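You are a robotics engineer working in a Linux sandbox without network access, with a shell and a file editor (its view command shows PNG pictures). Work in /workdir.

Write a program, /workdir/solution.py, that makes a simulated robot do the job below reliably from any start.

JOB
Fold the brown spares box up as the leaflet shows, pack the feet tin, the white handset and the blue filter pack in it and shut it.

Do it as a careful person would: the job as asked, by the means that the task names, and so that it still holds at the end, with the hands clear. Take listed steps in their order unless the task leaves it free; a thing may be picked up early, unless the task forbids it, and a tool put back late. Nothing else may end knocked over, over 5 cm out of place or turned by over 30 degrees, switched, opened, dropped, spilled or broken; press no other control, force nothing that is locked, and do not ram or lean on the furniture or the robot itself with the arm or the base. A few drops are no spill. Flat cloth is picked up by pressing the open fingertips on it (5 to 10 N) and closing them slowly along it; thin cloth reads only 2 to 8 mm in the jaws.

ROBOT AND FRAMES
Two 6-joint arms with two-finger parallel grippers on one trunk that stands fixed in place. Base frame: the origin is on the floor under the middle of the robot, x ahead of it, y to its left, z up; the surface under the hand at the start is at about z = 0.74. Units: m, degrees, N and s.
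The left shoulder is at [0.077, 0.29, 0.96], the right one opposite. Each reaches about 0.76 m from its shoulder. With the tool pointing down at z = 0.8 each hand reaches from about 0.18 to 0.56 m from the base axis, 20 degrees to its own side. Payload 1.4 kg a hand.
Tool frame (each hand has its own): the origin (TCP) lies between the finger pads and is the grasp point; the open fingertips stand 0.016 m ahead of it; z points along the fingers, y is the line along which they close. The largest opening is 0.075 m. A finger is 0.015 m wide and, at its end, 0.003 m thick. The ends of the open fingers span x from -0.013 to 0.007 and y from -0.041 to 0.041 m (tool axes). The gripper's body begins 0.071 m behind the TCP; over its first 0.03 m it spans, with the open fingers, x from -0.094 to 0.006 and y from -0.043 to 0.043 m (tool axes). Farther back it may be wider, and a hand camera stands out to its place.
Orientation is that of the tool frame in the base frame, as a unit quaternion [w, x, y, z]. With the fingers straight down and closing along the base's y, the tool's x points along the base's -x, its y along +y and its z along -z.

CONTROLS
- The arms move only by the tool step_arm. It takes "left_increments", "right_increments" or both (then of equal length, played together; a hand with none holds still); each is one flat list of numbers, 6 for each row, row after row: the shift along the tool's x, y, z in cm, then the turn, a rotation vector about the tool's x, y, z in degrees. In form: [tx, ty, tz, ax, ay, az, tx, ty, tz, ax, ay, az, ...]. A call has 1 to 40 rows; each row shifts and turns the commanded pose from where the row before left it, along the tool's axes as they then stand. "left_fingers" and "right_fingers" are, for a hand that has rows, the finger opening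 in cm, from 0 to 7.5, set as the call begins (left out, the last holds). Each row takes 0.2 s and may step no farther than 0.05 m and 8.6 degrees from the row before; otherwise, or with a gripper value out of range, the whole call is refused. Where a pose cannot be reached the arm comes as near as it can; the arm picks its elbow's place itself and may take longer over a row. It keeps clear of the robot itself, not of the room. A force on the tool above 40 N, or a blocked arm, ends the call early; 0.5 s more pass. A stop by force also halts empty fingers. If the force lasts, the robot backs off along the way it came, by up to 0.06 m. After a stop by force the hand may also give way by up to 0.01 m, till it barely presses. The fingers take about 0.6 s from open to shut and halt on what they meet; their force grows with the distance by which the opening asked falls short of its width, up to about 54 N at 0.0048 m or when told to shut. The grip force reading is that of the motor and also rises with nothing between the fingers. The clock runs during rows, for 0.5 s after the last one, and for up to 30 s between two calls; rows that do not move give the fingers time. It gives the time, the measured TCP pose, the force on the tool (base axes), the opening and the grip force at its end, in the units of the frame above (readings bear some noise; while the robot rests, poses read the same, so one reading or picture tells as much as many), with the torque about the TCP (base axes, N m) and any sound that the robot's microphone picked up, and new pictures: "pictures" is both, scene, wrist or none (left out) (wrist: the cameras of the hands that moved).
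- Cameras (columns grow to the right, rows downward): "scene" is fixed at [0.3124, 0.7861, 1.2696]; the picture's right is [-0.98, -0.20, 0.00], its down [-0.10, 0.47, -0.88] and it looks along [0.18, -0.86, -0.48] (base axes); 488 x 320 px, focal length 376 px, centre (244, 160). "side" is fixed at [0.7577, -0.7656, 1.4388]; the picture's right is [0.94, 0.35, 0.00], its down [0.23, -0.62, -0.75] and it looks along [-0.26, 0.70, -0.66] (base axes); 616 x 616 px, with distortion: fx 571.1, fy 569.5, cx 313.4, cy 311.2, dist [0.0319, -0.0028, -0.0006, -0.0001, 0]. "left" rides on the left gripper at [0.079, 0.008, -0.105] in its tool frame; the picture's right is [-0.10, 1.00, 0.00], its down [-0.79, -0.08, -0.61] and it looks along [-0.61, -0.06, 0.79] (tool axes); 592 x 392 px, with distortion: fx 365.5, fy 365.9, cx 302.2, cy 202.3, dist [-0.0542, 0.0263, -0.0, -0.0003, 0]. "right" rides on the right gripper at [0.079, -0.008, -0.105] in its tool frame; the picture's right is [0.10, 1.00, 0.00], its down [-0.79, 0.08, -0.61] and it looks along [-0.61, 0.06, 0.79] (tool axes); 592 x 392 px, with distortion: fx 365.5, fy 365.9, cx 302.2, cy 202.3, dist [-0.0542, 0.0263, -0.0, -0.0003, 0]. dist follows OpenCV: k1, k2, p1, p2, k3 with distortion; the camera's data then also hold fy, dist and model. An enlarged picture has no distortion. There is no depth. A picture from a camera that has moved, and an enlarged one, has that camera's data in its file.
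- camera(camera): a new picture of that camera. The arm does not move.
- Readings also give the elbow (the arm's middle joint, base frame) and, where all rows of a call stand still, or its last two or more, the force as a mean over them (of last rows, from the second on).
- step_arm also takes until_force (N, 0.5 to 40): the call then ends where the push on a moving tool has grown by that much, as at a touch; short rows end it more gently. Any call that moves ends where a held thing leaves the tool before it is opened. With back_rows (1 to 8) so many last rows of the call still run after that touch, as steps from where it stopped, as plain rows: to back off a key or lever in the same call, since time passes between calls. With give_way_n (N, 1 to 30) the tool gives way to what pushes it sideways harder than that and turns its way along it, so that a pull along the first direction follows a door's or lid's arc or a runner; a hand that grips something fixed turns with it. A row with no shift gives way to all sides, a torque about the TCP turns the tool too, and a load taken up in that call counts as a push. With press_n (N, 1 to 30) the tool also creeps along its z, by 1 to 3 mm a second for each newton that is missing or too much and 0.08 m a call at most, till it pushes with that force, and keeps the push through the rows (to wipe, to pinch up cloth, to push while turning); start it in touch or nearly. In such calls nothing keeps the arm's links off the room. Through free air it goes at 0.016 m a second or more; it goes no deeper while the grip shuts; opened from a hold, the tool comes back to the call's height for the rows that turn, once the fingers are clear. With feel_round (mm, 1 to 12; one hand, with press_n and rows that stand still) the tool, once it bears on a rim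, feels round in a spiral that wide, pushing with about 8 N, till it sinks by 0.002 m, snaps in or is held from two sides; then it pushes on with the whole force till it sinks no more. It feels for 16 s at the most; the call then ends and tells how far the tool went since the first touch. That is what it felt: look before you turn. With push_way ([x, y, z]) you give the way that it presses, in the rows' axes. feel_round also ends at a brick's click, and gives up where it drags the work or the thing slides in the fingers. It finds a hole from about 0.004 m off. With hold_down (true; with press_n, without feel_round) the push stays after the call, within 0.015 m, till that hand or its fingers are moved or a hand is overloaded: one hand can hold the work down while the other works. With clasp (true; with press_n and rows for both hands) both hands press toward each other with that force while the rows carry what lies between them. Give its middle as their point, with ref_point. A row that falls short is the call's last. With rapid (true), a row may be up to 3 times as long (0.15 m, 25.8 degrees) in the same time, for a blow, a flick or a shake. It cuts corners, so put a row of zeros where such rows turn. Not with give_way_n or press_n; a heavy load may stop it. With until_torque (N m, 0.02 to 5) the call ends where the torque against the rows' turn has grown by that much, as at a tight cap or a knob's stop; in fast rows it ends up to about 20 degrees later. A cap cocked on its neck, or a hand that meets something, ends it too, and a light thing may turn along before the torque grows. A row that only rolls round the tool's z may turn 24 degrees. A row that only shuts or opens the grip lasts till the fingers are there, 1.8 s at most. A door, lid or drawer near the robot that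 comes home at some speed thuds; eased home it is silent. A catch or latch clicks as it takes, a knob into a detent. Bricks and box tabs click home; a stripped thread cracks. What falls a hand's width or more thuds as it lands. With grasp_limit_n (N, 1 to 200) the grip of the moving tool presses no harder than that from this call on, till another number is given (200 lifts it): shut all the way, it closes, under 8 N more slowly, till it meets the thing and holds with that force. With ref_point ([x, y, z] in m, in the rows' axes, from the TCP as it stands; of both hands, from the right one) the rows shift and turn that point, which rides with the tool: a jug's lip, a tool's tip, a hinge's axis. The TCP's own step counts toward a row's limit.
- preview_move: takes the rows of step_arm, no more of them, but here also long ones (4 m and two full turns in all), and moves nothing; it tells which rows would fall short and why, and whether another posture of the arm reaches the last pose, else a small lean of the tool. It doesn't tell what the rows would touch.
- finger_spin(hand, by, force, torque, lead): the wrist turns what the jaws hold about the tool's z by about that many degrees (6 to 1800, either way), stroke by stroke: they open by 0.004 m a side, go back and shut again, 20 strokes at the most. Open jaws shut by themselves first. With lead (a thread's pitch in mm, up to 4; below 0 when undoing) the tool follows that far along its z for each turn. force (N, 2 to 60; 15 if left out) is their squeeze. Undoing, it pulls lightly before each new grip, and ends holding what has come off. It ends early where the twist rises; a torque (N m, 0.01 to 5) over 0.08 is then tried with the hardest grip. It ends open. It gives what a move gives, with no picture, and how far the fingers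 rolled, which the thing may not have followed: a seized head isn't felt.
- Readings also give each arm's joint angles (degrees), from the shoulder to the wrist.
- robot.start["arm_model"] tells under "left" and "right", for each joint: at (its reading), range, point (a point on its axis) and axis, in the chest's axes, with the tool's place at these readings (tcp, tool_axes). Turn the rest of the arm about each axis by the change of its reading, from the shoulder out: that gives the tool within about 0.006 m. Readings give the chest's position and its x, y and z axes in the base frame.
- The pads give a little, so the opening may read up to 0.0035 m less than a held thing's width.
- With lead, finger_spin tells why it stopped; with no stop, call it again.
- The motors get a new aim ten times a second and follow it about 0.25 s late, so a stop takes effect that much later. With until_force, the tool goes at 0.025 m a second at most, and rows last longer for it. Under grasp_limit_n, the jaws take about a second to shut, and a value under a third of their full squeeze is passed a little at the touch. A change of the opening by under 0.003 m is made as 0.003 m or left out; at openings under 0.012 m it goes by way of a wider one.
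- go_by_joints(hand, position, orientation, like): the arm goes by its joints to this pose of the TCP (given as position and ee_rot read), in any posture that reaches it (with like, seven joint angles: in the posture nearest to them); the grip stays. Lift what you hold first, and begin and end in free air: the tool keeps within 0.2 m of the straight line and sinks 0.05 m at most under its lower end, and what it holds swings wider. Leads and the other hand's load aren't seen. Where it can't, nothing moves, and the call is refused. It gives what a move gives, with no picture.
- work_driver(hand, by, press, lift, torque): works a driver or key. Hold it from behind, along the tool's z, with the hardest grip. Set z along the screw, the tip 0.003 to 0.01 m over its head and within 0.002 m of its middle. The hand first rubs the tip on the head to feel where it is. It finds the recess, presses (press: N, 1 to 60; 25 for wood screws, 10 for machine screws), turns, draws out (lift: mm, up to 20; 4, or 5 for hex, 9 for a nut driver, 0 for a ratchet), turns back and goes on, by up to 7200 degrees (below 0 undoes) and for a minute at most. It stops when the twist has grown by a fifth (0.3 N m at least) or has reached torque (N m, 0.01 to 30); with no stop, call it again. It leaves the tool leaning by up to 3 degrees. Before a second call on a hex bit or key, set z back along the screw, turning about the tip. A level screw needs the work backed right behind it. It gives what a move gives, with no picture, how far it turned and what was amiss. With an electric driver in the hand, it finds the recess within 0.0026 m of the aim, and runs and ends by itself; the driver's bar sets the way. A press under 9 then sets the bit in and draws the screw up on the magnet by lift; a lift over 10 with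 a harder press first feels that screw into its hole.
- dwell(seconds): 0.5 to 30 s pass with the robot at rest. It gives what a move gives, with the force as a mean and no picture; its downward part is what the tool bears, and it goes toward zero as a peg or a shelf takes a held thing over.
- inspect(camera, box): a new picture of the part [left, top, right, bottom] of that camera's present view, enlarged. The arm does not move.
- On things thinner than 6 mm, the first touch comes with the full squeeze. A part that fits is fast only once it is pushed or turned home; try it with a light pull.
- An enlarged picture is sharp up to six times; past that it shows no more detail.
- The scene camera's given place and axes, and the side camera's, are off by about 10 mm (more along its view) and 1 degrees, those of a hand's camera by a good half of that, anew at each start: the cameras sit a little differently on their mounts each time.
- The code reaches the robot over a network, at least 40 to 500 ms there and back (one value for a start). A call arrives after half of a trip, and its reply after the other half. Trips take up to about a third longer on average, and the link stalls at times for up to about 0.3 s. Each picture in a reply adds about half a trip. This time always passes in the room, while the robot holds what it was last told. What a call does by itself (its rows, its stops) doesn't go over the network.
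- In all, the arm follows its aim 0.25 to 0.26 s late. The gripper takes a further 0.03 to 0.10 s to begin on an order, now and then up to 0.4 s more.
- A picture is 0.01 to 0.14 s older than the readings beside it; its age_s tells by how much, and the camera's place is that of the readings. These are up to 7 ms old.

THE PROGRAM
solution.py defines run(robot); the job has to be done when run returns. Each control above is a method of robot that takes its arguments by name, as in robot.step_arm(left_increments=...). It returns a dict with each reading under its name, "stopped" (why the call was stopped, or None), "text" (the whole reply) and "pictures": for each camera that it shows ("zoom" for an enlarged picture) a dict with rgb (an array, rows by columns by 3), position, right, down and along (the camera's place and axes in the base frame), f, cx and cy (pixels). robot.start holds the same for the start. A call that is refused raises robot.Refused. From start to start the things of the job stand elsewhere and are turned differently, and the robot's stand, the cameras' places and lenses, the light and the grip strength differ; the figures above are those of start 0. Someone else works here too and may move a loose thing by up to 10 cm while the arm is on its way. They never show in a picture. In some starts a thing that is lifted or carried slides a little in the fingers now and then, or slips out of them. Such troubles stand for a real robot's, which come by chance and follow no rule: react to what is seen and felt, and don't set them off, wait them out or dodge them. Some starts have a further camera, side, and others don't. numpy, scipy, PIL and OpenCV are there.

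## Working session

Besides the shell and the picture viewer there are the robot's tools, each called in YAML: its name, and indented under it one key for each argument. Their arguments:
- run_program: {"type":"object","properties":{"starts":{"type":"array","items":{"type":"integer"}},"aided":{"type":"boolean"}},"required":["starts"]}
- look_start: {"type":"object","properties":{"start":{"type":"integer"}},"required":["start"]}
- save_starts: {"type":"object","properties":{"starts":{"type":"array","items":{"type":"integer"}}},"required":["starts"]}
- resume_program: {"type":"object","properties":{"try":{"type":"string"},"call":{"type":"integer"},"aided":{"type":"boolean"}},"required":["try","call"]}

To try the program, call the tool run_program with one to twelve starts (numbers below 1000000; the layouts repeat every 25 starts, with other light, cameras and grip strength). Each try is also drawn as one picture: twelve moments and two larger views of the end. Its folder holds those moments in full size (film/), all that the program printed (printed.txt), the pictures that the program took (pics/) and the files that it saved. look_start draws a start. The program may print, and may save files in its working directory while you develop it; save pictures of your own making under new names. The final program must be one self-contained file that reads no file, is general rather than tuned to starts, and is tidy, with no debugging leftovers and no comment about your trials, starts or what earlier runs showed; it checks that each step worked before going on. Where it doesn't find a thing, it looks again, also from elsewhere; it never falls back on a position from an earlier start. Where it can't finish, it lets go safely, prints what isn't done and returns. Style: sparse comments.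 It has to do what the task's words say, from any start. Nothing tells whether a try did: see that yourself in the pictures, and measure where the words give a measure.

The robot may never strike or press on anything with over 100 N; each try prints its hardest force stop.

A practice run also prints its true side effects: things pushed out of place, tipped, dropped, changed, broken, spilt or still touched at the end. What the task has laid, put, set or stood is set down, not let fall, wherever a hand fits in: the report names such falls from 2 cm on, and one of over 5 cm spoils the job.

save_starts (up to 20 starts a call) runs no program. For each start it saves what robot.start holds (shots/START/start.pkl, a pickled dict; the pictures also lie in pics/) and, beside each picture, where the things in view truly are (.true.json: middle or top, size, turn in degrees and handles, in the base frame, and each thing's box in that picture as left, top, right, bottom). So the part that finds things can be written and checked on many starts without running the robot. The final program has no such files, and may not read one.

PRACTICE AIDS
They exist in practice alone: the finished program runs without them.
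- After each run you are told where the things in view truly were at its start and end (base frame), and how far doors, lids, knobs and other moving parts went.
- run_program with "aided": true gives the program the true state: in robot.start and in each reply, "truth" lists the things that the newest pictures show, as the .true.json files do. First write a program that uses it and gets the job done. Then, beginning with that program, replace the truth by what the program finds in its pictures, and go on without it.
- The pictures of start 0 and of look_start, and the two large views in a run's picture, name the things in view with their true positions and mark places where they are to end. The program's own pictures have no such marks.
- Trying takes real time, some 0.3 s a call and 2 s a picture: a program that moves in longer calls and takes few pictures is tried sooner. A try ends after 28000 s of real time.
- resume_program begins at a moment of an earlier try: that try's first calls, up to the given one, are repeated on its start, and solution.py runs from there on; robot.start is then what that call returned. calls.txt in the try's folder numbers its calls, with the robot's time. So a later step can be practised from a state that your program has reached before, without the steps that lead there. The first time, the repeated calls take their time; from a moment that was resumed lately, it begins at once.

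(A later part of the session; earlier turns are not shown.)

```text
truly, at the start (base frame, m): brown spares box middle [0.479, 0.176, 0.741], turned -169.0 degrees; feet tin middle [0.449, 0.452, 0.752], turned 146.0 degrees; brown spares box inside top [0.479, 0.175, 0.743], turned -169.0 degrees; white handset middle [0.7, 0.176, 0.748], turned 42.0 degrees; blue filter pack middle [0.681, -0.163, 0.75], turned -136.0 degrees; brown spares box right front ear middle [0.351, 0.265, 0.741], turned to -0.0 degrees (shut 90.0, open 0.0); brown spares box right side middle [0.372, 0.155, 0.741], turned to 0.0 degrees (shut 90.0, open 0.0); brown spares box wall top middle [0.453, 0.309, 0.741], turned to 0.0 degrees (shut 90.0, open 0.0); brown spares box front wall middle [0.458, 0.284, 0.741], turned to -0.0 degrees (shut 90.0, open 0.0); brown spares box inner wall middle [0.448, 0.334, 0.741], turned to 0.0 degrees (shut 90.0, open 0.0); brown spares box right back ear middle [0.393, 0.049, 0.741], turned to 0.0 degrees (shut 90.0, open 0.0); brown spares box right lid wing middle [0.423, -0.055, 0.741], turned to 0.0 degrees (shut 90.0, open 0.0); brown spares box left front ear middle [0.565, 0.307, 0.741], turned to -0.0 degrees (shut 90.0, open 0.0); brown spares box back wall middle [0.5, 0.069, 0.741], turned to -0.0 degrees (shut 90.0, open 0.0); brown spares box left side middle [0.586, 0.197, 0.741], turned to 0.0 degrees (shut 90.0, open 0.0); brown spares box lid middle [0.52, -0.033, 0.741], turned to -0.0 degrees (shut 90.0, open 0.0)
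truly, at the end (base frame, m): brown spares box middle [0.402, 0.104, 0.741], turned 178.0 degrees; feet tin middle [0.425, 0.124, 0.755], turned 32.0 degrees; white handset middle [0.399, 0.062, 0.751], turned 88.0 degrees; blue filter pack middle [0.36, 0.134, 0.753], turned -1.0 degrees; brown spares box wall top middle [0.406, 0.187, 0.787], turned to 88.4 degrees (shut 90.0, open 0.0); brown spares box right front ear middle [0.347, 0.19, 0.764], turned to 89.6 degrees (shut 90.0, open 0.0); brown spares box front wall middle [0.406, 0.191, 0.764], turned to 89.3 degrees (shut 90.0, open 0.0); brown spares box lid flap middle [0.405, 0.179, 0.769], turned to 86.7 degrees (shut 90.0, open 0.0); brown spares box inner wall middle [0.405, 0.184, 0.765], turned to 90.7 degrees (shut 90.0, open 0.0); brown spares box left front ear middle [0.464, 0.185, 0.764], turned to 89.6 degrees (shut 90.0, open 0.0); folded orange t-shirt middle [0.483, -0.358, 0.771], turned -89.0 degrees; folded orange t-shirt middle [0.481, -0.355, 0.75], turned -91.0 degrees; brown spares box lid middle [0.402, 0.097, 0.787], turned to 92.7 degrees (shut 90.0, open 0.0); brown spares box right lid wing middle [0.319, 0.103, 0.769], turned to 87.5 degrees (shut 90.0, open 0.0); brown spares box right side middle [0.315, 0.107, 0.764], turned to 89.1 degrees (shut 90.0, open 0.0); brown spares box back wall middle [0.399, 0.016, 0.764], turned to 87.2 degrees (shut 90.0, open 0.0)
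truly, parts that move: brown spares box right front ear turns from 90 (shut) to 0 (open) degrees: -0 at the start, -56.4 to 172 on the way, 89.6 at the end; brown spares box right side turns from 90 (shut) to 0 (open) degrees: 0 at the start, 0 to 157.3 on the way, 89.1 at the end; brown spares box wall top turns from 90 (shut) to 0 (open) degrees: 0 at the start, 0 to 98.3 on the way, 88.4 at the end; brown spares box front wall turns from 90 (shut) to 0 (open) degrees: -0 at the start, -0.3 to 90.6 on the way, 89.3 at the end; brown spares box inner wall turns from 90 (shut) to 0 (open) degrees: 0 at the start, -0.2 to 108.4 on the way, 90.7 at the end; brown spares box right back ear turns from 90 (shut) to 0 (open) degrees: 0 at the start, -56.7 to 172 on the way, 89.3 at the end; brown spares box right lid wing turns from 90 (shut) to 0 (open) degrees: 0 at the start, 0 to 157.7 on the way, 87.5 at the end; brown spares box left front ear turns from 90 (shut) to 0 (open) degrees: -0 at the start, -17.2 to 166.2 on the way, 89.6 at the end
Done: finding the box.
Done: freeing it.
Done: folding the sides up.
Done: turning the ears in.
Done: locking the front wall.
Done: folding the lid's wings and flap.
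Done: packing.
Done: shutting the lid.
The box is folded, packed and shut.

start 167: the program ran to its end; ended at 1925 s after 889 calls; force stops 0; side effects: none; picture: runs/072_start167/film.png
truly, at the start (base frame, m): brown spares box middle [0.323, 0.026, 0.741], turned -168.0 degrees; feet tin middle [0.288, 0.267, 0.752], turned 79.0 degrees; brown spares box inside top [0.324, 0.024, 0.743], turned -168.0 degrees; white handset middle [0.469, 0.334, 0.748], turned -110.0 degrees; blue filter pack middle [0.715, -0.305, 0.75], turned 127.0 degrees; brown spares box back wall middle [0.346, -0.081, 0.741], turned to -0.0 degrees (shut 90.0, open 0.0); brown spares box inner wall middle [0.291, 0.183, 0.741], turned to 0.0 degrees (shut 90.0, open 0.0); brown spares box wall top middle [0.296, 0.159, 0.741], turned to 0.0 degrees (shut 90.0, open 0.0); brown spares box right back ear middle [0.239, -0.102, 0.741], turned to 0.0 degrees (shut 90.0, open 0.0); brown spares box front wall middle [0.301, 0.133, 0.741], turned to -0.0 degrees (shut 90.0, open 0.0); brown spares box left front ear middle [0.408, 0.158, 0.741], turned to -0.0 degrees (shut 90.0, open 0.0); brown spares box lid middle [0.367, -0.183, 0.741], turned to -0.0 degrees (shut 90.0, open 0.0); brown spares box right lid wing middle [0.27, -0.206, 0.741], turned to 0.0 degrees (shut 90.0, open 0.0); brown spares box right side middle [0.217, 0.004, 0.741], turned to 0.0 degrees (shut 90.0, open 0.0); brown spares box left back ear middle [0.452, -0.058, 0.741], turned to 0.0 degrees (shut 90.0, open 0.0); brown spares box left lid wing middle [0.465, -0.165, 0.741], turned to 0.0 degrees (shut 90.0, open 0.0)
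truly, at the end (base frame, m): brown spares box middle [0.396, 0.108, 0.741], turned -179.0 degrees; feet tin middle [0.422, 0.13, 0.755], turned -176.0 degrees; brown spares box inside top [0.396, 0.106, 0.743], turned -179.0 degrees; white handset middle [0.398, 0.066, 0.751], turned -89.0 degrees; blue filter pack middle [0.35, 0.136, 0.753], turned -178.0 degrees; brown spares box wall top middle [0.395, 0.192, 0.787], turned to 89.9 degrees (shut 90.0, open 0.0); brown spares box right front ear middle [0.337, 0.191, 0.764], turned to 89.6 degrees (shut 90.0, open 0.0); brown spares box front wall middle [0.395, 0.195, 0.764], turned to 89.3 degrees (shut 90.0, open 0.0); brown spares box lid flap middle [0.395, 0.183, 0.769], turned to 86.7 degrees (shut 90.0, open 0.0); brown spares box inner wall middle [0.395, 0.188, 0.764], turned to 89.2 degrees (shut 90.0, open 0.0); brown spares box left front ear middle [0.453, 0.192, 0.764], turned to 89.6 degrees (shut 90.0, open 0.0); brown spares box lid middle [0.396, 0.101, 0.787], turned to 92.7 degrees (shut 90.0, open 0.0); brown spares box right lid wing middle [0.314, 0.103, 0.769], turned to 87.5 degrees (shut 90.0, open 0.0); brown spares box right side middle [0.309, 0.107, 0.764], turned to 89.2 degrees (shut 90.0, open 0.0); folded orange t-shirt middle [0.333, -0.458, 0.771], turned -89.0 degrees; folded orange t-shirt middle [0.331, -0.455, 0.75], turned -91.0 degrees
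truly, parts that move: brown spares box back wall turns from 90 (shut) to 0 (open) degrees: -0 at the start, -0.1 to 90.6 on the way, 87.1 at the end; brown spares box inner wall turns from 90 (shut) to 0 (open) degrees: 0 at the start, 0 to 110.4 on the way, 89.2 at the end; brown spares box wall top turns from 90 (shut) to 0 (open) degrees: 0 at the start, 0 to 97.4 on the way, 89.9 at the end; brown spares box right back ear turns from 90 (shut) to 0 (open) degrees: 0 at the start, -46.6 to 172 on the way, 89.3 at the end; brown spares box front wall turns from 90 (shut) to 0 (open) degrees: -0 at the start, -0.1 to 90.5 on the way, 89.3 at the end; brown spares box left front ear turns from 90 (shut) to 0 (open) degrees: -0 at the start, -30.9 to 172 on the way, 89.6 at the end; brown spares box lid turns from 90 (shut) to 0 (open) degrees: -0 at the start, -0.5 to 92.7 on the way, 92.7 at the end; brown spares box right lid wing turns from 90 (shut) to 0 (open) degrees: 0 at the start, 0 to 158.4 on the way, 87.5 at the end
Done: finding the box.
Done: freeing it.
Done: folding the sides up.
Done: turning the ears in.
Done: locking the front wall.
Done: folding the lid's wings and flap.
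Done: packing.
Done: shutting the lid.
The box is folded, packed and shut.

start 168: the program ran to its end; ended at 2137 s after 911 calls; force stops 1, the hardest at 40 N; side effects: none; picture: runs/072_start168/film.png
truly, at the start (base frame, m): brown spares box middle [0.41, 0.045, 0.741], turned 175.0 degrees; feet tin middle [0.372, 0.309, 0.752], turned 58.0 degrees; brown spares box inside top [0.41, 0.043, 0.743], turned 175.0 degrees; white handset middle [0.515, 0.287, 0.748], turned 50.0 degrees; blue filter pack middle [0.622, -0.298, 0.75], turned -168.0 degrees; brown spares box right back ear middle [0.292, -0.053, 0.741], turned to 0.0 degrees (shut 90.0, open 0.0); brown spares box right front ear middle [0.312, 0.166, 0.741], turned to -0.0 degrees (shut 90.0, open 0.0); brown spares box inner wall middle [0.425, 0.205, 0.741], turned to 0.0 degrees (shut 90.0, open 0.0); brown spares box wall top middle [0.423, 0.18, 0.741], turned to 0.0 degrees (shut 90.0, open 0.0); brown spares box front wall middle [0.42, 0.154, 0.741], turned to -0.0 degrees (shut 90.0, open 0.0); brown spares box right lid wing middle [0.292, -0.161, 0.741], turned to 0.0 degrees (shut 90.0, open 0.0); brown spares box right side middle [0.302, 0.055, 0.741], turned to 0.0 degrees (shut 90.0, open 0.0); brown spares box back wall middle [0.4, -0.064, 0.741], turned to -0.0 degrees (shut 90.0, open 0.0); brown spares box lid middle [0.391, -0.167, 0.741], turned to -0.0 degrees (shut 90.0, open 0.0); brown spares box left front ear middle [0.529, 0.146, 0.741], turned to -0.0 degrees (shut 90.0, open 0.0); brown spares box lid flap middle [0.382, -0.266, 0.741], turned to 0.0 degrees (shut 90.0, open 0.0)
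truly, at the end (base frame, m): brown spares box middle [0.411, 0.098, 0.741], turned 177.0 degrees; feet tin middle [0.443, 0.123, 0.755], turned -132.0 degrees; brown spares box inside top [0.411, 0.097, 0.743], turned 177.0 degrees; white handset middle [0.411, 0.054, 0.751], turned 87.0 degrees; blue filter pack middle [0.369, 0.127, 0.753], turned -1.0 degrees; brown spares box wall top middle [0.415, 0.182, 0.787], turned to 89.4 degrees (shut 90.0, open 0.0); brown spares box right front ear middle [0.357, 0.185, 0.764], turned to 89.6 degrees (shut 90.0, open 0.0); brown spares box front wall middle [0.415, 0.185, 0.764], turned to 89.3 degrees (shut 90.0, open 0.0); brown spares box lid flap middle [0.414, 0.174, 0.769], turned to 86.7 degrees (shut 90.0, open 0.0); brown spares box inner wall middle [0.415, 0.178, 0.764], turned to 89.7 degrees (shut 90.0, open 0.0); brown spares box left front ear middle [0.473, 0.179, 0.764], turned to 89.6 degrees (shut 90.0, open 0.0); brown spares box lid middle [0.41, 0.091, 0.787], turned to 92.8 degrees (shut 90.0, open 0.0); brown spares box right lid wing middle [0.328, 0.099, 0.769], turned to 87.5 degrees (shut 90.0, open 0.0); brown spares box right side middle [0.324, 0.103, 0.764], turned to 89.1 degrees (shut 90.0, open 0.0); folded orange t-shirt middle [0.433, -0.458, 0.771], turned -89.0 degrees; folded orange t-shirt middle [0.431, -0.455, 0.75], turned -91.0 degrees
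truly, parts that move: brown spares box right back ear turns from 90 (shut) to 0 (open) degrees: 0 at the start, -20.7 to 172 on the way, 89.3 at the end; brown spares box right front ear turns from 90 (shut) to 0 (open) degrees: -0 at the start, -20.5 to 172 on the way, 89.6 at the end; brown spares box inner wall turns from 90 (shut) to 0 (open) degrees: 0 at the start, -0.1 to 107.5 on the way, 89.7 at the end; brown spares box wall top turns from 90 (shut) to 0 (open) degrees: 0 at the start, 0 to 98.2 on the way, 89.4 at the end; brown spares box front wall turns from 90 (shut) to 0 (open) degrees: -0 at the start, -0.1 to 90.6 on the way, 89.3 at the end; brown spares box right lid wing turns from 90 (shut) to 0 (open) degrees: 0 at the start, 0 to 155.7 on the way, 87.5 at the end; brown spares box right side turns from 90 (shut) to 0 (open) degrees: 0 at the start, 0 to 146.2 on the way, 89.1 at the end; brown spares box back wall turns from 90 (shut) to 0 (open) degrees: -0 at the start, -0.1 to 90.6 on the way, 87.2 at the end
Done: finding the box.
Done: freeing it.
Done: folding the sides up.
Done: turning the ears in.
Done: locking the front wall.
Done: folding the lid's wings and flap.
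Done: packing.
Done: shutting the lid.
The box is folded, packed and shut.

start 169: the program ran to its end; ended at 1827 s after 884 calls; force stops 0; side effects: none; picture: runs/072_start169/film.png
truly, at the start (base frame, m): brown spares box middle [0.454, 0.121, 0.741], turned -159.0 degrees; feet tin middle [0.391, 0.432, 0.752], turned 167.0 degrees; brown spares box inside top [0.454, 0.119, 0.743], turned -159.0 degrees; white handset middle [0.526, 0.434, 0.748], turned -26.0 degrees; blue filter pack middle [0.663, -0.268, 0.75], turned 69.0 degrees; brown spares box right back ear middle [0.391, -0.02, 0.741], turned to 0.0 degrees (shut 90.0, open 0.0); brown spares box right side middle [0.352, 0.082, 0.741], turned to 0.0 degrees (shut 90.0, open 0.0); brown spares box right lid wing middle [0.439, -0.117, 0.741], turned to 0.0 degrees (shut 90.0, open 0.0); brown spares box inner wall middle [0.396, 0.271, 0.741], turned to 0.0 degrees (shut 90.0, open 0.0); brown spares box wall top middle [0.405, 0.247, 0.741], turned to 0.0 degrees (shut 90.0, open 0.0); brown spares box front wall middle [0.414, 0.223, 0.741], turned to -0.0 degrees (shut 90.0, open 0.0); brown spares box right front ear middle [0.312, 0.186, 0.741], turned to -0.0 degrees (shut 90.0, open 0.0); brown spares box back wall middle [0.493, 0.019, 0.741], turned to -0.0 degrees (shut 90.0, open 0.0); brown spares box left front ear middle [0.515, 0.264, 0.741], turned to -0.0 degrees (shut 90.0, open 0.0); brown spares box lid middle [0.53, -0.078, 0.741], turned to -0.0 degrees (shut 90.0, open 0.0); brown spares box lid flap middle [0.566, -0.171, 0.741], turned to 0.0 degrees (shut 90.0, open 0.0)
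truly, at the end (base frame, m): brown spares box middle [0.43, 0.135, 0.741], turned -178.0 degrees; feet tin middle [0.453, 0.155, 0.755], turned 54.0 degrees; brown spares box inside top [0.43, 0.134, 0.743], turned -178.0 degrees; white handset middle [0.427, 0.087, 0.751], turned -88.0 degrees; brown spares box wall top middle [0.426, 0.219, 0.787], turned to 89.5 degrees (shut 90.0, open 0.0); brown spares box front wall middle [0.426, 0.222, 0.764], turned to 89.3 degrees (shut 90.0, open 0.0); brown spares box right front ear middle [0.368, 0.216, 0.764], turned to 89.6 degrees (shut 90.0, open 0.0); brown spares box lid flap middle [0.427, 0.211, 0.769], turned to 86.7 degrees (shut 90.0, open 0.0); brown spares box inner wall middle [0.427, 0.215, 0.764], turned to 89.6 degrees (shut 90.0, open 0.0); folded orange t-shirt middle [0.433, -0.358, 0.771], turned -89.0 degrees; brown spares box left front ear middle [0.485, 0.221, 0.764], turned to 89.6 degrees (shut 90.0, open 0.0); folded orange t-shirt middle [0.431, -0.355, 0.75], turned -91.0 degrees; brown spares box lid middle [0.43, 0.128, 0.787], turned to 92.8 degrees (shut 90.0, open 0.0); brown spares box right lid wing middle [0.347, 0.128, 0.769], turned to 87.5 degrees (shut 90.0, open 0.0); brown spares box right side middle [0.343, 0.132, 0.764], turned to 89.1 degrees (shut 90.0, open 0.0); brown spares box left lid wing middle [0.513, 0.135, 0.769], turned to 87.9 degrees (shut 90.0, open 0.0)
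truly, parts that move: brown spares box right back ear turns from 90 (shut) to 0 (open) degrees: 0 at the start, -30.3 to 172 on the way, 89.3 at the end; brown spares box right side turns from 90 (shut) to 0 (open) degrees: 0 at the start, 0 to 149.6 on the way, 89.1 at the end; brown spares box right lid wing turns from 90 (shut) to 0 (open) degrees: 0 at the start, 0 to 160.6 on the way, 87.5 at the end; brown spares box inner wall turns from 90 (shut) to 0 (open) degrees: 0 at the start, -0.1 to 108.8 on the way, 89.6 at the end; brown spares box wall top turns from 90 (shut) to 0 (open) degrees: 0 at the start, 0 to 98.1 on the way, 89.5 at the end; brown spares box front wall turns from 90 (shut) to 0 (open) degrees: -0 at the start, -0.1 to 90.5 on the way, 89.3 at the end; brown spares box right front ear turns from 90 (shut) to 0 (open) degrees: -0 at the start, -29.9 to 172 on the way, 89.6 at the end; brown spares box back wall turns from 90 (shut) to 0 (open) degrees: -0 at the start, -0.1 to 90.6 on the way, 87.1 at the end
Done: finding the box.
Done: freeing it.
Done: folding the sides up.
turning an ear in: stopped in row 6 (right hand): the arm was blocked (hand on something outside); the commanded pose is now the measured one
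Done: turning the ears in.
Done: locking the front wall.
Done: folding the lid's wings and flap.
packing the blue filter pack: the blue filter pack has been moved
Done: packing.
Done: shutting the lid.
The box is folded, packed and shut.

start 170: the program ran to its end; ended at 2180 s after 996 calls; force stops 1, the hardest at 40 N; side effects: sb tin on the floor; sb tin was dropped, not set down; picture: runs/072_start170/film.png
truly, at the start (base frame, m): brown spares box middle [0.316, -0.091, 0.742], turned 16.0 degrees; feet tin middle [0.254, 0.312, 0.752], turned 23.0 degrees; brown spares box inside top [0.316, -0.089, 0.743], turned 16.0 degrees; white handset middle [0.418, 0.247, 0.748], turned -100.0 degrees; blue filter pack middle [0.63, -0.354, 0.75], turned 41.0 degrees; brown spares box right lid wing middle [0.353, 0.144, 0.742], turned to -0.0 degrees (shut 90.0, open 0.0); brown spares box lid middle [0.258, 0.114, 0.742], turned to 0.0 degrees (shut 90.0, open 0.0); brown spares box lid flap middle [0.231, 0.21, 0.742], turned to -0.0 degrees (shut 90.0, open 0.0); brown spares box back wall middle [0.287, 0.014, 0.742], turned to 0.0 degrees (shut 90.0, open 0.0); brown spares box right back ear middle [0.392, 0.043, 0.742], turned to 0.0 degrees (shut 90.0, open 0.0); brown spares box left lid wing middle [0.162, 0.09, 0.741], turned to 0.0 degrees (shut 90.0, open 0.0); brown spares box front wall middle [0.346, -0.196, 0.742], turned to -0.0 degrees (shut 90.0, open 0.0); brown spares box left side middle [0.211, -0.121, 0.742], turned to 0.0 degrees (shut 90.0, open 0.0); brown spares box wall top middle [0.353, -0.221, 0.742], turned to -0.0 degrees (shut 90.0, open 0.0); brown spares box right side middle [0.421, -0.061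, 0.742], turned to 0.0 degrees (shut 90.0, open 0.0); brown spares box left front ear middle [0.242, -0.228, 0.742], turned to -0.0 degrees (shut 90.0, open 0.0)
truly, at the end (base frame, m): brown spares box middle [0.383, -0.109, 0.742], turned 0.0 degrees; feet tin middle [0.427, 0.47, 0.012], turned 90.0 degrees; brown spares box inside top [0.383, -0.108, 0.743], turned 0.0 degrees; white handset middle [0.464, 0.37, 0.748], turned -100.0 degrees; blue filter pack middle [0.63, -0.354, 0.75], turned 41.0 degrees; brown spares box left front ear middle [0.326, -0.193, 0.765], turned to 89.6 degrees (shut 90.0, open 0.0); brown spares box wall top middle [0.384, -0.193, 0.787], turned to 85.9 degrees (shut 90.0, open 0.0); brown spares box left side middle [0.297, -0.11, 0.764], turned to 88.9 degrees (shut 90.0, open 0.0); brown spares box lid flap middle [0.381, 0.2, 0.752], turned to 34.1 degrees (shut 90.0, open 0.0); brown spares box front wall middle [0.384, -0.196, 0.764], turned to 89.4 degrees (shut 90.0, open 0.0); brown spares box inner wall middle [0.384, -0.189, 0.765], turned to 93.1 degrees (shut 90.0, open 0.0); brown spares box right front ear middle [0.443, -0.192, 0.765], turned to 89.6 degrees (shut 90.0, open 0.0); brown spares box left back ear middle [0.321, -0.027, 0.764], turned to 89.7 degrees (shut 90.0, open 0.0); brown spares box left lid wing middle [0.298, 0.106, 0.759], turned to 85.1 degrees (shut 90.0, open 0.0); folded orange t-shirt middle [0.283, -0.508, 0.771], turned -89.0 degrees; folded orange t-shirt middle [0.281, -0.505, 0.75], turned -91.0 degrees
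truly, parts that move: brown spares box right lid wing turns from 90 (shut) to 0 (open) degrees: -0 at the start, -0 to 165.1 on the way, 87.2 at the end; brown spares box lid turns from 90 (shut) to 0 (open) degrees: 0 at the start, 0 to 0.1 on the way, 0 at the end; brown spares box lid flap turns from 90 (shut) to 0 (open) degrees: -0 at the start, -0 to 72.1 on the way, 34.1 at the end; brown spares box back wall turns from 90 (shut) to 0 (open) degrees: 0 at the start, -0.1 to 0.2 on the way, -0 at the end; brown spares box right back ear turns from 90 (shut) to 0 (open) degrees: 0 at the start, -18.3 to 172 on the way, 92.4 at the end; brown spares box left lid wing turns from 90 (shut) to 0 (open) degrees: 0 at the start, 0 to 156.4 on the way, 85.1 at the end; brown spares box front wall turns from 90 (shut) to 0 (open) degrees: -0 at the start, -0.3 to 90.6 on the way, 89.4 at the end; brown spares box left side turns from 90 (shut) to 0 (open) degrees: 0 at the start, 0 to 151.2 on the way, 88.9 at the end
Done: finding the box.
Done: freeing it.
Done: folding the sides up.
Done: turning the ears in.
Done: locking the front wall.
Done: folding the lid's wings and flap.
Gave up: finding the feet tin. Not done: packing, shutting the lid.

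start 171: the program ran to its end; ended at 1937 s after 923 calls; force stops 0; side effects: none; picture: runs/072_start171/film.png
truly, at the start (base frame, m): brown spares box middle [0.415, 0.247, 0.741], turned 172.0 degrees; feet tin middle [0.342, 0.509, 0.752], turned 56.0 degrees; brown spares box inside top [0.415, 0.245, 0.743], turned 172.0 degrees; white handset middle [0.505, 0.494, 0.748], turned 107.0 degrees; blue filter pack middle [0.751, -0.213, 0.75], turned -173.0 degrees; brown spares box right lid wing middle [0.286, 0.047, 0.741], turned to 0.0 degrees (shut 90.0, open 0.0); brown spares box right side middle [0.307, 0.263, 0.741], turned to 0.0 degrees (shut 90.0, open 0.0); brown spares box right front ear middle [0.324, 0.373, 0.741], turned to -0.0 degrees (shut 90.0, open 0.0); brown spares box lid middle [0.384, 0.036, 0.741], turned to -0.0 degrees (shut 90.0, open 0.0); brown spares box lid flap middle [0.37, -0.063, 0.741], turned to 0.0 degrees (shut 90.0, open 0.0); brown spares box right back ear middle [0.292, 0.155, 0.741], turned to 0.0 degrees (shut 90.0, open 0.0); brown spares box back wall middle [0.399, 0.138, 0.741], turned to -0.0 degrees (shut 90.0, open 0.0); brown spares box front wall middle [0.431, 0.355, 0.741], turned to -0.0 degrees (shut 90.0, open 0.0); brown spares box wall top middle [0.435, 0.38, 0.741], turned to 0.0 degrees (shut 90.0, open 0.0); brown spares box inner wall middle [0.439, 0.405, 0.741], turned to 0.0 degrees (shut 90.0, open 0.0); brown spares box left lid wing middle [0.482, 0.018, 0.741], turned to 0.0 degrees (shut 90.0, open 0.0)
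truly, at the end (base frame, m): brown spares box middle [0.413, 0.194, 0.741], turned 175.0 degrees; feet tin middle [0.439, 0.212, 0.755], turned 3.0 degrees; brown spares box inside top [0.412, 0.193, 0.743], turned 175.0 degrees; white handset middle [0.406, 0.146, 0.751], turned 85.0 degrees; blue filter pack middle [0.371, 0.224, 0.753], turned 175.0 degrees; brown spares box lid flap middle [0.419, 0.268, 0.804], turned to 87.2 degrees (shut 90.0, open 0.0); brown spares box wall top middle [0.42, 0.278, 0.786], turned to 90.8 degrees (shut 90.0, open 0.0); brown spares box right front ear middle [0.362, 0.283, 0.764], turned to 89.6 degrees (shut 90.0, open 0.0); brown spares box front wall middle [0.42, 0.281, 0.764], turned to 89.3 degrees (shut 90.0, open 0.0); brown spares box inner wall middle [0.42, 0.274, 0.764], turned to 88.3 degrees (shut 90.0, open 0.0); folded orange t-shirt middle [0.433, -0.309, 0.771], turned -90.0 degrees; brown spares box left front ear middle [0.478, 0.272, 0.764], turned to 89.6 degrees (shut 90.0, open 0.0); folded orange t-shirt middle [0.431, -0.307, 0.75], turned -92.0 degrees; brown spares box right lid wing middle [0.33, 0.199, 0.788], turned to 87.7 degrees (shut 90.0, open 0.0); brown spares box lid middle [0.412, 0.184, 0.804], turned to 81.6 degrees (shut 90.0, open 0.0); brown spares box right side middle [0.326, 0.202, 0.764], turned to 89.2 degrees (shut 90.0, open 0.0)
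truly, parts that move: brown spares box right lid wing turns from 90 (shut) to 0 (open) degrees: 0 at the start, 0 to 163.3 on the way, 87.7 at the end; brown spares box right side turns from 90 (shut) to 0 (open) degrees: 0 at the start, 0 to 157.6 on the way, 89.2 at the end; brown spares box right front ear turns from 90 (shut) to 0 (open) degrees: -0 at the start, -57.4 to 172 on the way, 89.6 at the end; brown spares box lid turns from 90 (shut) to 0 (open) degrees: -0 at the start, -0.4 to 81.7 on the way, 81.6 at the end; brown spares box lid flap turns from 90 (shut) to 0 (open) degrees: 0 at the start, 0 to 114.1 on the way, 87.2 at the end; brown spares box right back ear turns from 90 (shut) to 0 (open) degrees: 0 at the start, -57.8 to 172 on the way, 89.2 at the end; brown spares box back wall turns from 90 (shut) to 0 (open) degrees: -0 at the start, -0.1 to 90.6 on the way, 85.9 at the end; brown spares box front wall turns from 90 (shut) to 0 (open) degrees: -0 at the start, -0.1 to 90.6 on the way, 89.3 at the end
Done: finding the box.
Done: freeing it.
Done: folding the sides up.
Done: turning the ears in.
Done: locking the front wall.
Done: folding the lid's wings and flap.
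Done: packing.
Gave up: shutting the lid. Not done: shutting the lid.

start 185: the program ran to its end; ended at 1784 s after 916 calls; force stops 0; side effects: none; picture: runs/072_start185/film.png
truly, at the start (base frame, m): brown spares box middle [0.336, -0.061, 0.742], turned 8.0 degrees; feet tin middle [0.223, 0.359, 0.752], turned -129.0 degrees; brown spares box inside top [0.336, -0.06, 0.744], turned 8.0 degrees; white handset middle [0.418, 0.329, 0.748], turned 151.0 degrees; blue filter pack middle [0.644, -0.32, 0.75], turned 79.0 degrees; brown spares box lid middle [0.307, 0.15, 0.742], turned to -0.0 degrees (shut 90.0, open 0.0); brown spares box right lid wing middle [0.405, 0.166, 0.743], turned to -0.0 degrees (shut 90.0, open 0.0); brown spares box front wall middle [0.351, -0.17, 0.742], turned to -0.0 degrees (shut 90.0, open 0.0); brown spares box lid flap middle [0.293, 0.248, 0.742], turned to -0.0 degrees (shut 90.0, open 0.0); brown spares box left side middle [0.228, -0.076, 0.742], turned to 0.0 degrees (shut 90.0, open 0.0); brown spares box wall top middle [0.355, -0.195, 0.742], turned to -0.0 degrees (shut 90.0, open 0.0); brown spares box right side middle [0.444, -0.046, 0.743], turned to 0.0 degrees (shut 90.0, open 0.0); brown spares box back wall middle [0.321, 0.047, 0.742], turned to -0.0 degrees (shut 90.0, open 0.0); brown spares box left front ear middle [0.244, -0.187, 0.742], turned to -0.0 degrees (shut 90.0, open 0.0); brown spares box inner wall middle [0.358, -0.221, 0.742], turned to -0.0 degrees (shut 90.0, open 0.0); brown spares box right front ear middle [0.46, -0.157, 0.743], turned to -0.0 degrees (shut 90.0, open 0.0)
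truly, at the end (base frame, m): brown spares box middle [0.405, -0.087, 0.741], turned 6.0 degrees; feet tin middle [0.432, -0.109, 0.755], turned 72.0 degrees; white handset middle [0.397, -0.046, 0.751], turned 96.0 degrees; blue filter pack middle [0.365, -0.114, 0.753], turned -173.0 degrees; brown spares box wall top middle [0.414, -0.17, 0.787], turned to 86.7 degrees (shut 90.0, open 0.0); brown spares box left front ear middle [0.356, -0.176, 0.764], turned to 89.6 degrees (shut 90.0, open 0.0); brown spares box front wall middle [0.414, -0.174, 0.764], turned to 89.3 degrees (shut 90.0, open 0.0); brown spares box lid flap middle [0.413, -0.162, 0.769], turned to 86.7 degrees (shut 90.0, open 0.0); brown spares box inner wall middle [0.413, -0.167, 0.765], turned to 92.4 degrees (shut 90.0, open 0.0); folded orange t-shirt middle [0.283, -0.408, 0.771], turned -89.0 degrees; folded orange t-shirt middle [0.281, -0.405, 0.75], turned -91.0 degrees; brown spares box lid middle [0.404, -0.08, 0.787], turned to 92.7 degrees (shut 90.0, open 0.0); brown spares box left lid wing middle [0.322, -0.092, 0.769], turned to 87.7 degrees (shut 90.0, open 0.0); brown spares box left side middle [0.318, -0.096, 0.764], turned to 89.1 degrees (shut 90.0, open 0.0); leaflet middle [0.648, 0.266, 0.873], turned -92.0 degrees; brown spares box right lid wing middle [0.487, -0.074, 0.769], turned to 87.5 degrees (shut 90.0, open 0.0)
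truly, parts that move: brown spares box lid turns from 90 (shut) to 0 (open) degrees: -0 at the start, -0.5 to 92.7 on the way, 92.7 at the end; brown spares box right lid wing turns from 90 (shut) to 0 (open) degrees: -0 at the start, -0 to 161.3 on the way, 87.5 at the end; brown spares box front wall turns from 90 (shut) to 0 (open) degrees: -0 at the start, -0.1 to 90.9 on the way, 89.3 at the end; brown spares box lid flap turns from 90 (shut) to 0 (open) degrees: -0 at the start, -0 to 113.6 on the way, 86.7 at the end; brown spares box left side turns from 90 (shut) to 0 (open) degrees: 0 at the start, 0 to 145 on the way, 89.1 at the end; brown spares box wall top turns from 90 (shut) to 0 (open) degrees: -0 at the start, -0 to 97.6 on the way, 86.7 at the end; brown spares box right side turns from 90 (shut) to 0 (open) degrees: 0 at the start, 0 to 144.1 on the way, 89.1 at the end; brown spares box back wall turns from 90 (shut) to 0 (open) degrees: -0 at the start, -1.7 to 90.6 on the way, 87.1 at the end
Done: finding the box.
Done: freeing it.
Done: folding the sides up.
Done: turning the ears in.
Done: locking the front wall.
Done: folding the lid's wings and flap.
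Done: packing.
Done: shutting the lid.
The box is folded, packed and shut.
```

```bash
cd /workdir; cat runs/072_start170/printed.txt; cat runs/072_start171/printed.txt; ls runs/072_start171/pics | tail -30; tail -80 runs/072_start171/calls.txt | cut -c1-200
```

```text
Done: finding the box.
Done: freeing it.
Done: folding the sides up.
Done: turning the ears in.
Done: locking the front wall.
Done: folding the lid's wings and flap.
Gave up: finding the feet tin. Not done: packing, shutting the lid.
Done: finding the box.
Done: freeing it.
Done: folding the sides up.
Done: turning the ears in.
Done: locking the front wall.
Done: folding the lid's wings and flap.
Done: packing.
Gave up: shutting the lid. Not done: shutting the lid.
896_right.json
896_right.png
897_left.json
897_left.png
897_right.json
897_right.png
926_left.json
926_left.png
926_right.json
926_right.png
927_left.json
927_left.png
927_right.json
927_right.png
957_left.json
957_left.png
957_right.json
957_right.png
958_left.json
958_left.png
958_right.json
958_right.png
988_left.json
988_left.png
988_right.json
988_right.png
989_left.json
989_left.png
989_right.json
989_right.png
844 1771.1 s step_arm
845 1772.6 s step_arm
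846 1775.1 s step_arm
847 1776.8 s step_arm
848 1778.9 s step_arm
849 1781.0 s step_arm
850 1783.3 s step_arm
851 1785.0 s step_arm
852 1786.2 s step_arm
853 1787.3 s step_arm
854 1788.6 s step_arm
855 1790.0 s step_arm
856 1791.3 s step_arm
857 1792.8 s step_arm
858 1793.9 s step_arm
859 1795.2 s step_arm
860 1799.4 s step_arm
861 1801.9 s step_arm
862 1806.2 s go_by_joints
863 1807.1 s go_by_joints
864 1810.9 s step_arm
865 1812.6 s step_arm
866 1814.1 s step_arm
867 1816.0 s step_arm
868 1818.9 s step_arm
869 1821.6 s step_arm
870 1828.3 s step_arm
871 1829.7 s step_arm
872 1832.6 s step_arm
873 1834.3 s step_arm
874 1835.8 s step_arm
875 1837.3 s step_arm
876 1840.0 s step_arm
877 1841.7 s step_arm
878 1843.8 s step_arm
879 1845.9 s step_arm
880 1848.3 s step_arm
881 1850.0 s step_arm
882 1851.1 s step_arm
883 1852.2 s step_arm
884 1853.5 s step_arm
885 1854.8 s step_arm
886 1856.1 s step_arm
887 1857.6 s step_arm
888 1858.7 s step_arm
889 1860.0 s step_arm
890 1864.1 s step_arm
891 1866.7 s step_arm
892 1870.7 s go_by_joints
893 1871.7 s go_by_joints
894 1875.4 s step_arm
895 1877.1 s step_arm
896 1878.6 s step_arm
897 1880.7 s step_arm
898 1883.4 s step_arm
899 1886.1 s step_arm
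900 1892.8 s step_arm
901 1894.2 s step_arm
902 1897.1 s step_arm
903 1898.8 s step_arm
904 1900.3 s step_arm
905 1901.8 s step_arm
906 1904.5 s step_arm
907 1906.2 s step_arm
908 1908.3 s step_arm
909 1910.4 s step_arm
910 1912.8 s step_arm
911 1914.5 s step_arm
912 1915.6 s step_arm
913 1916.7 s step_arm
914 1918.0 s step_arm
915 1919.3 s step_arm
916 1920.6 s step_arm
917 1922.1 s step_arm
918 1923.2 s step_arm
919 1924.5 s step_arm
920 1928.7 s step_arm
921 1931.2 s step_arm
922 1935.7 s go_by_joints
923 1936.6 s go_by_joints
```

View /workdir/runs/072_start171/film.png

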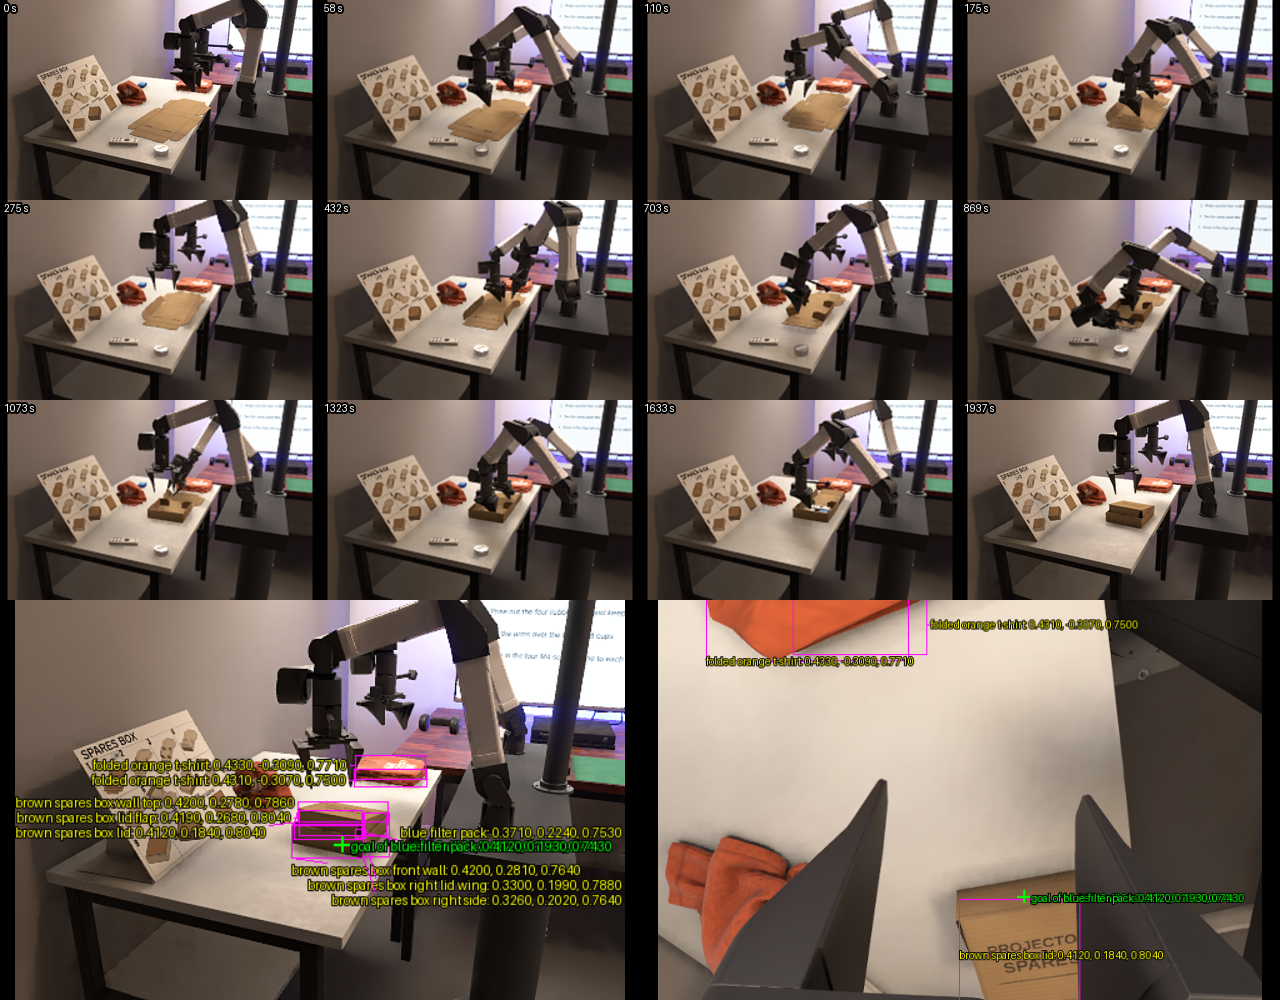

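View /workdir/runs/072_start170/film.png

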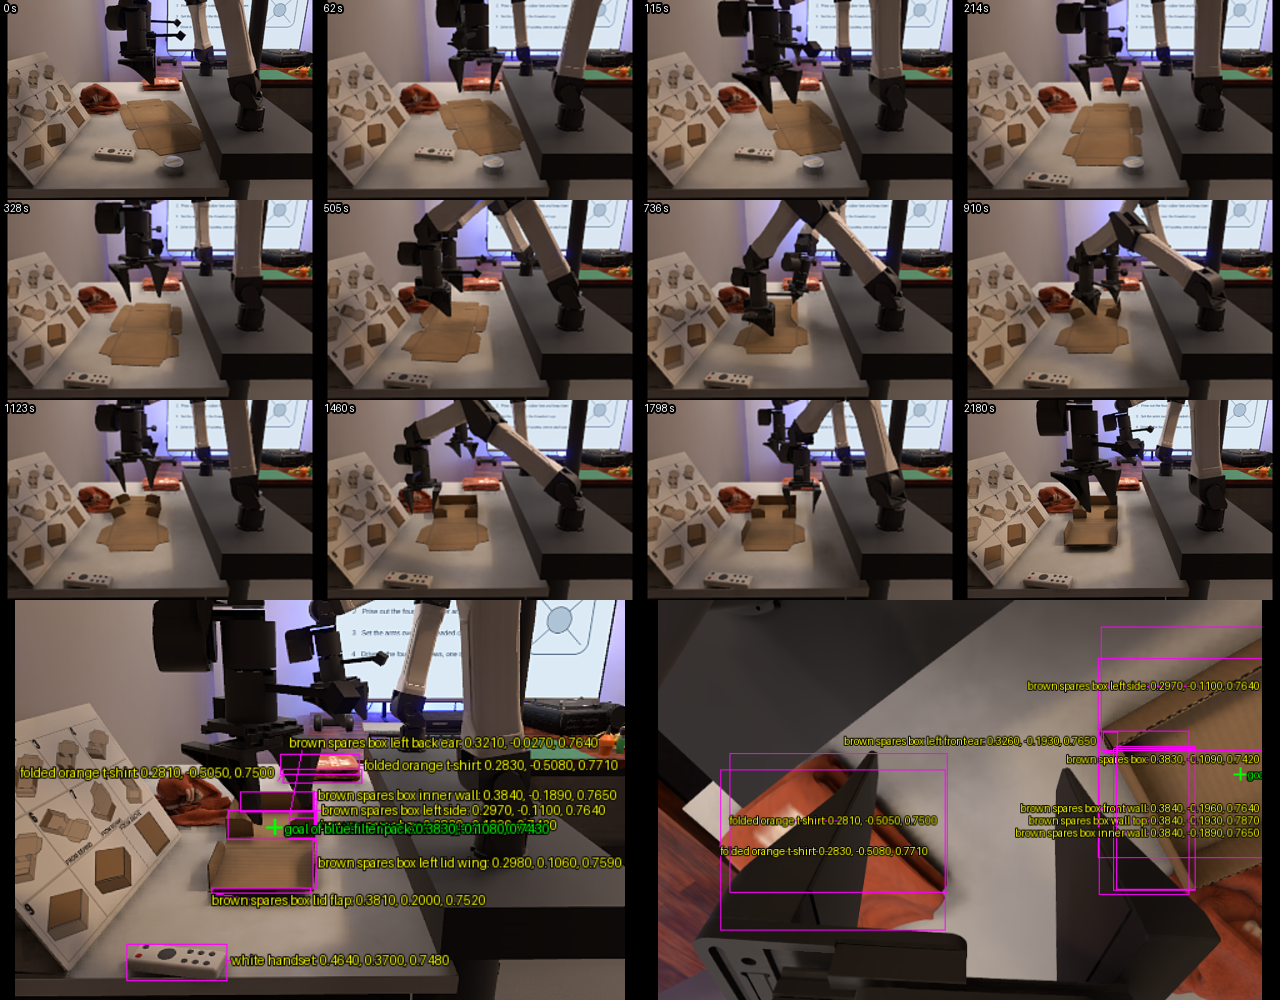

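```bash
cd /workdir; ls runs/072_start170/pics | grep png | awk -F_ '$1<175' | tr '\n' ' '; echo; awk '$2>150 && $2<335' runs/072_start170/calls.txt | awk '{printf "%s:%s:%s ", $1,$2,$4}'; echo; ls runs/072_start171/pics | grep png | awk -F_ '$1>780' | tr '\n' ' '; echo; sed -n '/def close/,$p' src/80_job.py; sed -n '/def press_lid/,$p' src/70_fold.py; sed -n 366,420p src/70_fold.py; sed -n 1,80p src/75_order.py
```

```text
000_left.png 000_right.png 000_scene.png 000_side.png 003_left.png 003_right.png 005_left.png 005_right.png 006_left.png 006_right.png 008_left.png 008_right.png 009_left.png 009_right.png 011_left.png 011_right.png 012_left.png 012_right.png 014_left.png 014_right.png 015_left.png 015_right.png 017_left.png 017_right.png 018_left.png 018_right.png 020_left.png 020_right.png 021_left.png 021_right.png 050_left.png 050_right.png 052_left.png 052_right.png 057_right.png 065_left.png 065_right.png 066_left.png 066_right.png 071_right.png 074_left.png 075_left.png 076_left.png 089_left.png 089_right.png 090_left.png 090_right.png 100_left.png 100_right.png 101_left.png 101_right.png 106_left.png 107_left.png 108_left.png 120_left.png 120_right.png 121_left.png 121_right.png 131_left.png 131_right.png 132_left.png 132_right.png 151_left.png 151_right.png 152_left.png 152_right.png 161_left.png 161_right.png 162_left.png 162_right.png 
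54:152.0:step_arm 55:155.1:step_arm 56:157.7:step_arm 57:160.4:step_arm 58:165.1:step_arm 59:167.3:step_arm 60:167.6:preview_move 61:169.7:step_arm 62:171.7:step_arm 63:173.6:step_arm 64:175.3:step_arm 65:177.9:step_arm 66:181.2:step_arm 67:184.0:step_arm 68:185.5:go_by_joints 69:186.5:go_by_joints 70:190.7:step_arm 71:192.1:step_arm 72:194.8:step_arm 73:199.6:step_arm 74:201.7:step_arm 75:206.0:step_arm 76:208.8:step_arm 77:210.3:go_by_joints 78:211.3:go_by_joints 79:213.8:step_arm 80:217.3:step_arm 81:220.6:step_arm 82:222.8:step_arm 83:225.3:step_arm 84:228.8:step_arm 85:231.0:step_arm 86:231.4:preview_move 87:234.6:step_arm 88:236.7:step_arm 89:238.5:step_arm 90:240.1:step_arm 91:243.0:step_arm 92:248.3:step_arm 93:251.1:step_arm 94:252.5:go_by_joints 95:253.6:go_by_joints 96:257.2:step_arm 97:258.6:step_arm 98:261.3:step_arm 99:263.1:step_arm 100:265.2:step_arm 101:269.4:step_arm 102:272.2:step_arm 103:273.7:go_by_joints 104:274.8:go_by_joints 105:278.4:step_arm 106:280.1:step_arm 107:281.7:step_arm 108:284.6:step_arm 109:286.0:step_arm 110:287.4:step_arm 111:289.9:step_arm 112:291.1:step_arm 113:292.4:step_arm 114:293.6:step_arm 115:295.5:step_arm 116:296.7:step_arm 117:298.1:step_arm 118:299.4:step_arm 119:301.6:step_arm 120:304.6:step_arm 121:306.3:go_by_joints 122:307.3:go_by_joints 123:311.1:step_arm 124:312.6:step_arm 125:315.2:step_arm 126:317.1:step_arm 127:319.3:step_arm 128:323.6:step_arm 129:326.4:step_arm 130:327.9:go_by_joints 131:328.9:go_by_joints 132:332.6:step_arm 133:334.2:step_arm 
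789_left.png 789_right.png 790_left.png 790_right.png 794_left.png 795_left.png 796_left.png 797_left.png 807_left.png 807_right.png 808_left.png 808_right.png 812_left.png 814_right.png 821_left.png 821_right.png 822_left.png 822_right.png 826_right.png 827_right.png 828_right.png 839_left.png 839_right.png 840_left.png 840_right.png 844_left.png 845_left.png 845_right.png 846_left.png 846_right.png 865_left.png 865_right.png 866_left.png 866_right.png 896_left.png 896_right.png 897_left.png 897_right.png 926_left.png 926_right.png 927_left.png 927_right.png 957_left.png 957_right.png 958_left.png 958_right.png 988_left.png 988_right.png 989_left.png 989_right.png 
    def close(self):
        angles, lid = self.box.angles, ["back", "lid", "flap"]

        def raise_back_wall():
            self.square_back_ears()
            self.raise_lid()

        self.repeat("raising the back wall", raise_back_wall, lambda: angles["back"] > 15, lid, hoped=(25, 0, 52))
        self.repeat("shutting the lid", self.shut_lid, lambda: angles["back"] + angles["lid"] > 174, lid, hoped=(89, 91, 88))
        arms.move({front: [astride(-76, 54, 25), astride(-83, 53, 5)], back: [backing(c, HALF + 4, 34)]}, step=0.005)
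        self.go(front, astride(-84, 49, 0, (0, -5)), step=0.005, rest=2)
        self.go(back, backing(c, HALF + 15, 34))


# ---------------------------------------------------------------- keeping the work in order

# What a hand passes over when it comes in low for the front wall's edge, in the box's axes.
FRONT_APPROACH = [(x, y, 0) for x in (-15, 15, 45) for y in (-228, -248)]


class Arranger(Folder):
    """Keeps the box where both hands reach it, with nothing in their way, and repeats steps."""

    def attempt(self, what, step, *values):
        """Tries a step; if the arms fell short in it, the next plan leaves them more room."""
        try:
            step(*values)
            self.wariness = 0
        except Hindered as why:
            print(f"{what}: {why}")
            self.wariness = min(self.wariness + 10, 30) * ("out of reach" in str(why))
        self.clear()

    def loose_things(self):
        return [thing for thing in self.things if thing.place is not None and not (thing.packed or self.holds(thing))]

    def needed(self, places, creases):
        """For each place of the box, the points that it and the fingers at these creases take up."""
        shape = Shape(self.box.angles)
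        local = shape.rim()[0][::4]
        if creases:
            points, outward, _ = shape.rim(carried_by(creases))
            local = np.r_[local, (points + 25 * outward)[points[:, 2] < 30][::4]]
        if "front" in creases and self.box.angles["front"] < 10:
            local = np.r_[local, FRONT_APPROACH]
        x, y = local[:, :2].T / 1000 * [[self.box.mirror], [1]]
        cos, sin = np.cos(places[:, 2:]), np.sin(places[:, 2:])
        return places[:, None, :2] + np.stack([x * sin + y * cos, y * sin - x * cos], -1)

    def drawbacks(self, places, creases, spare=0.0):
        """How badly each place of the box suits the work at these creases; without any, the packing."""
        box, table = self.box, self.table
        x, y, askew = places[:, 0], box.mirror * places[:, 1], wrap(np.degrees(places[:, 2]) + 90 * box.mirror)
        points = self.needed(places, creases)
        cost = ((x - 0.4) / 0.025) ** 2 + ((y - (0.1 if creases else 0.07)) / 0.03) ** 2 + (askew / 3.5) ** 2
        shortfalls = [table.edge + 0.075 - x, 0.004 - table.at(table.off_cloth, points).min(1)]
        if creases and creases[0] in (("side", NEAR), ("wing", NEAR)) and box.angles[creases[0]] < 50:
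            brink = self.crease_frame(creases[0]).at((WALL if "side" in creases[0] else WING) * cosd(box.angles[creases[0]]),
                                                     0 if "side" in creases[0] else 226)
            u, v, _ = box.frame.local(brink) / 1000
            inside = x + box.mirror * u * np.sin(places[:, 2]) + v * np.cos(places[:, 2]) - table.edge
            shortfalls += [max(0.38, table.edge + 0.096) - x, np.minimum(inside + 0.014, 0.026 - inside)]
        cost += ((np.maximum(np.array(shortfalls) + spare, 0) / 0.003) ** 2).sum(0)
        for thing in self.loose_things():
            cost += 3 * (table.at(table.off(thing.outline()), points).min(1) < 0.008 + spare)
        return cost

    def free_blank(self):
        """Parts the blank from any cloth in short strokes; cloth that comes along is pulled off."""
        box, table, slid = self.box, self.table, False
        for tries in range(10):
            shape = Shape(box.angles)
            off_blank = table.off(*[box.frame.world(shape.rim([name])[0]) for name in PANELS])
            near, lying_on = (table.points[table.cloth & (off_blank < gap)] for gap in (0.012, 0.004))
            if len(near) < 5:
                return
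            places = box.place + np.mgrid[-0.04:0.041:0.01, -0.02:0.021:0.01, -0.1:0.11:0.05].reshape(3, -1).T
            beside = table.points[(table.off_cloth < -0.005) & (off_blank > 0.014)]
            caught = slid or not tries and len(lying_on) >= 5 and box.place[0] < 0.4
            slid = not (caught and len(beside))
            if slid:
                self.attempt("sliding the box", self.slide, places[np.argmin(self.drawbacks(places, (), 0.03))])
            else:
                depths = table.at(off_blank, near)
                snag = near[depths < depths.min() + 0.012].mean(0)
                spot = beside[np.argmin(np.linalg.norm(beside - snag, axis=1))] + 0.003 * UP
                self.attempt("pulling cloth off the box", self.tug, snag, spot)
            table.update(self.look() + self.views_of(nearer_hand(near.mean(0)), near.mean(0), 0.35), off_blank < 0.03)
        if len(lying_on) >= 5:
            raise Failed("getting the cloth off the box")

    def settle(self, creases=()):
```

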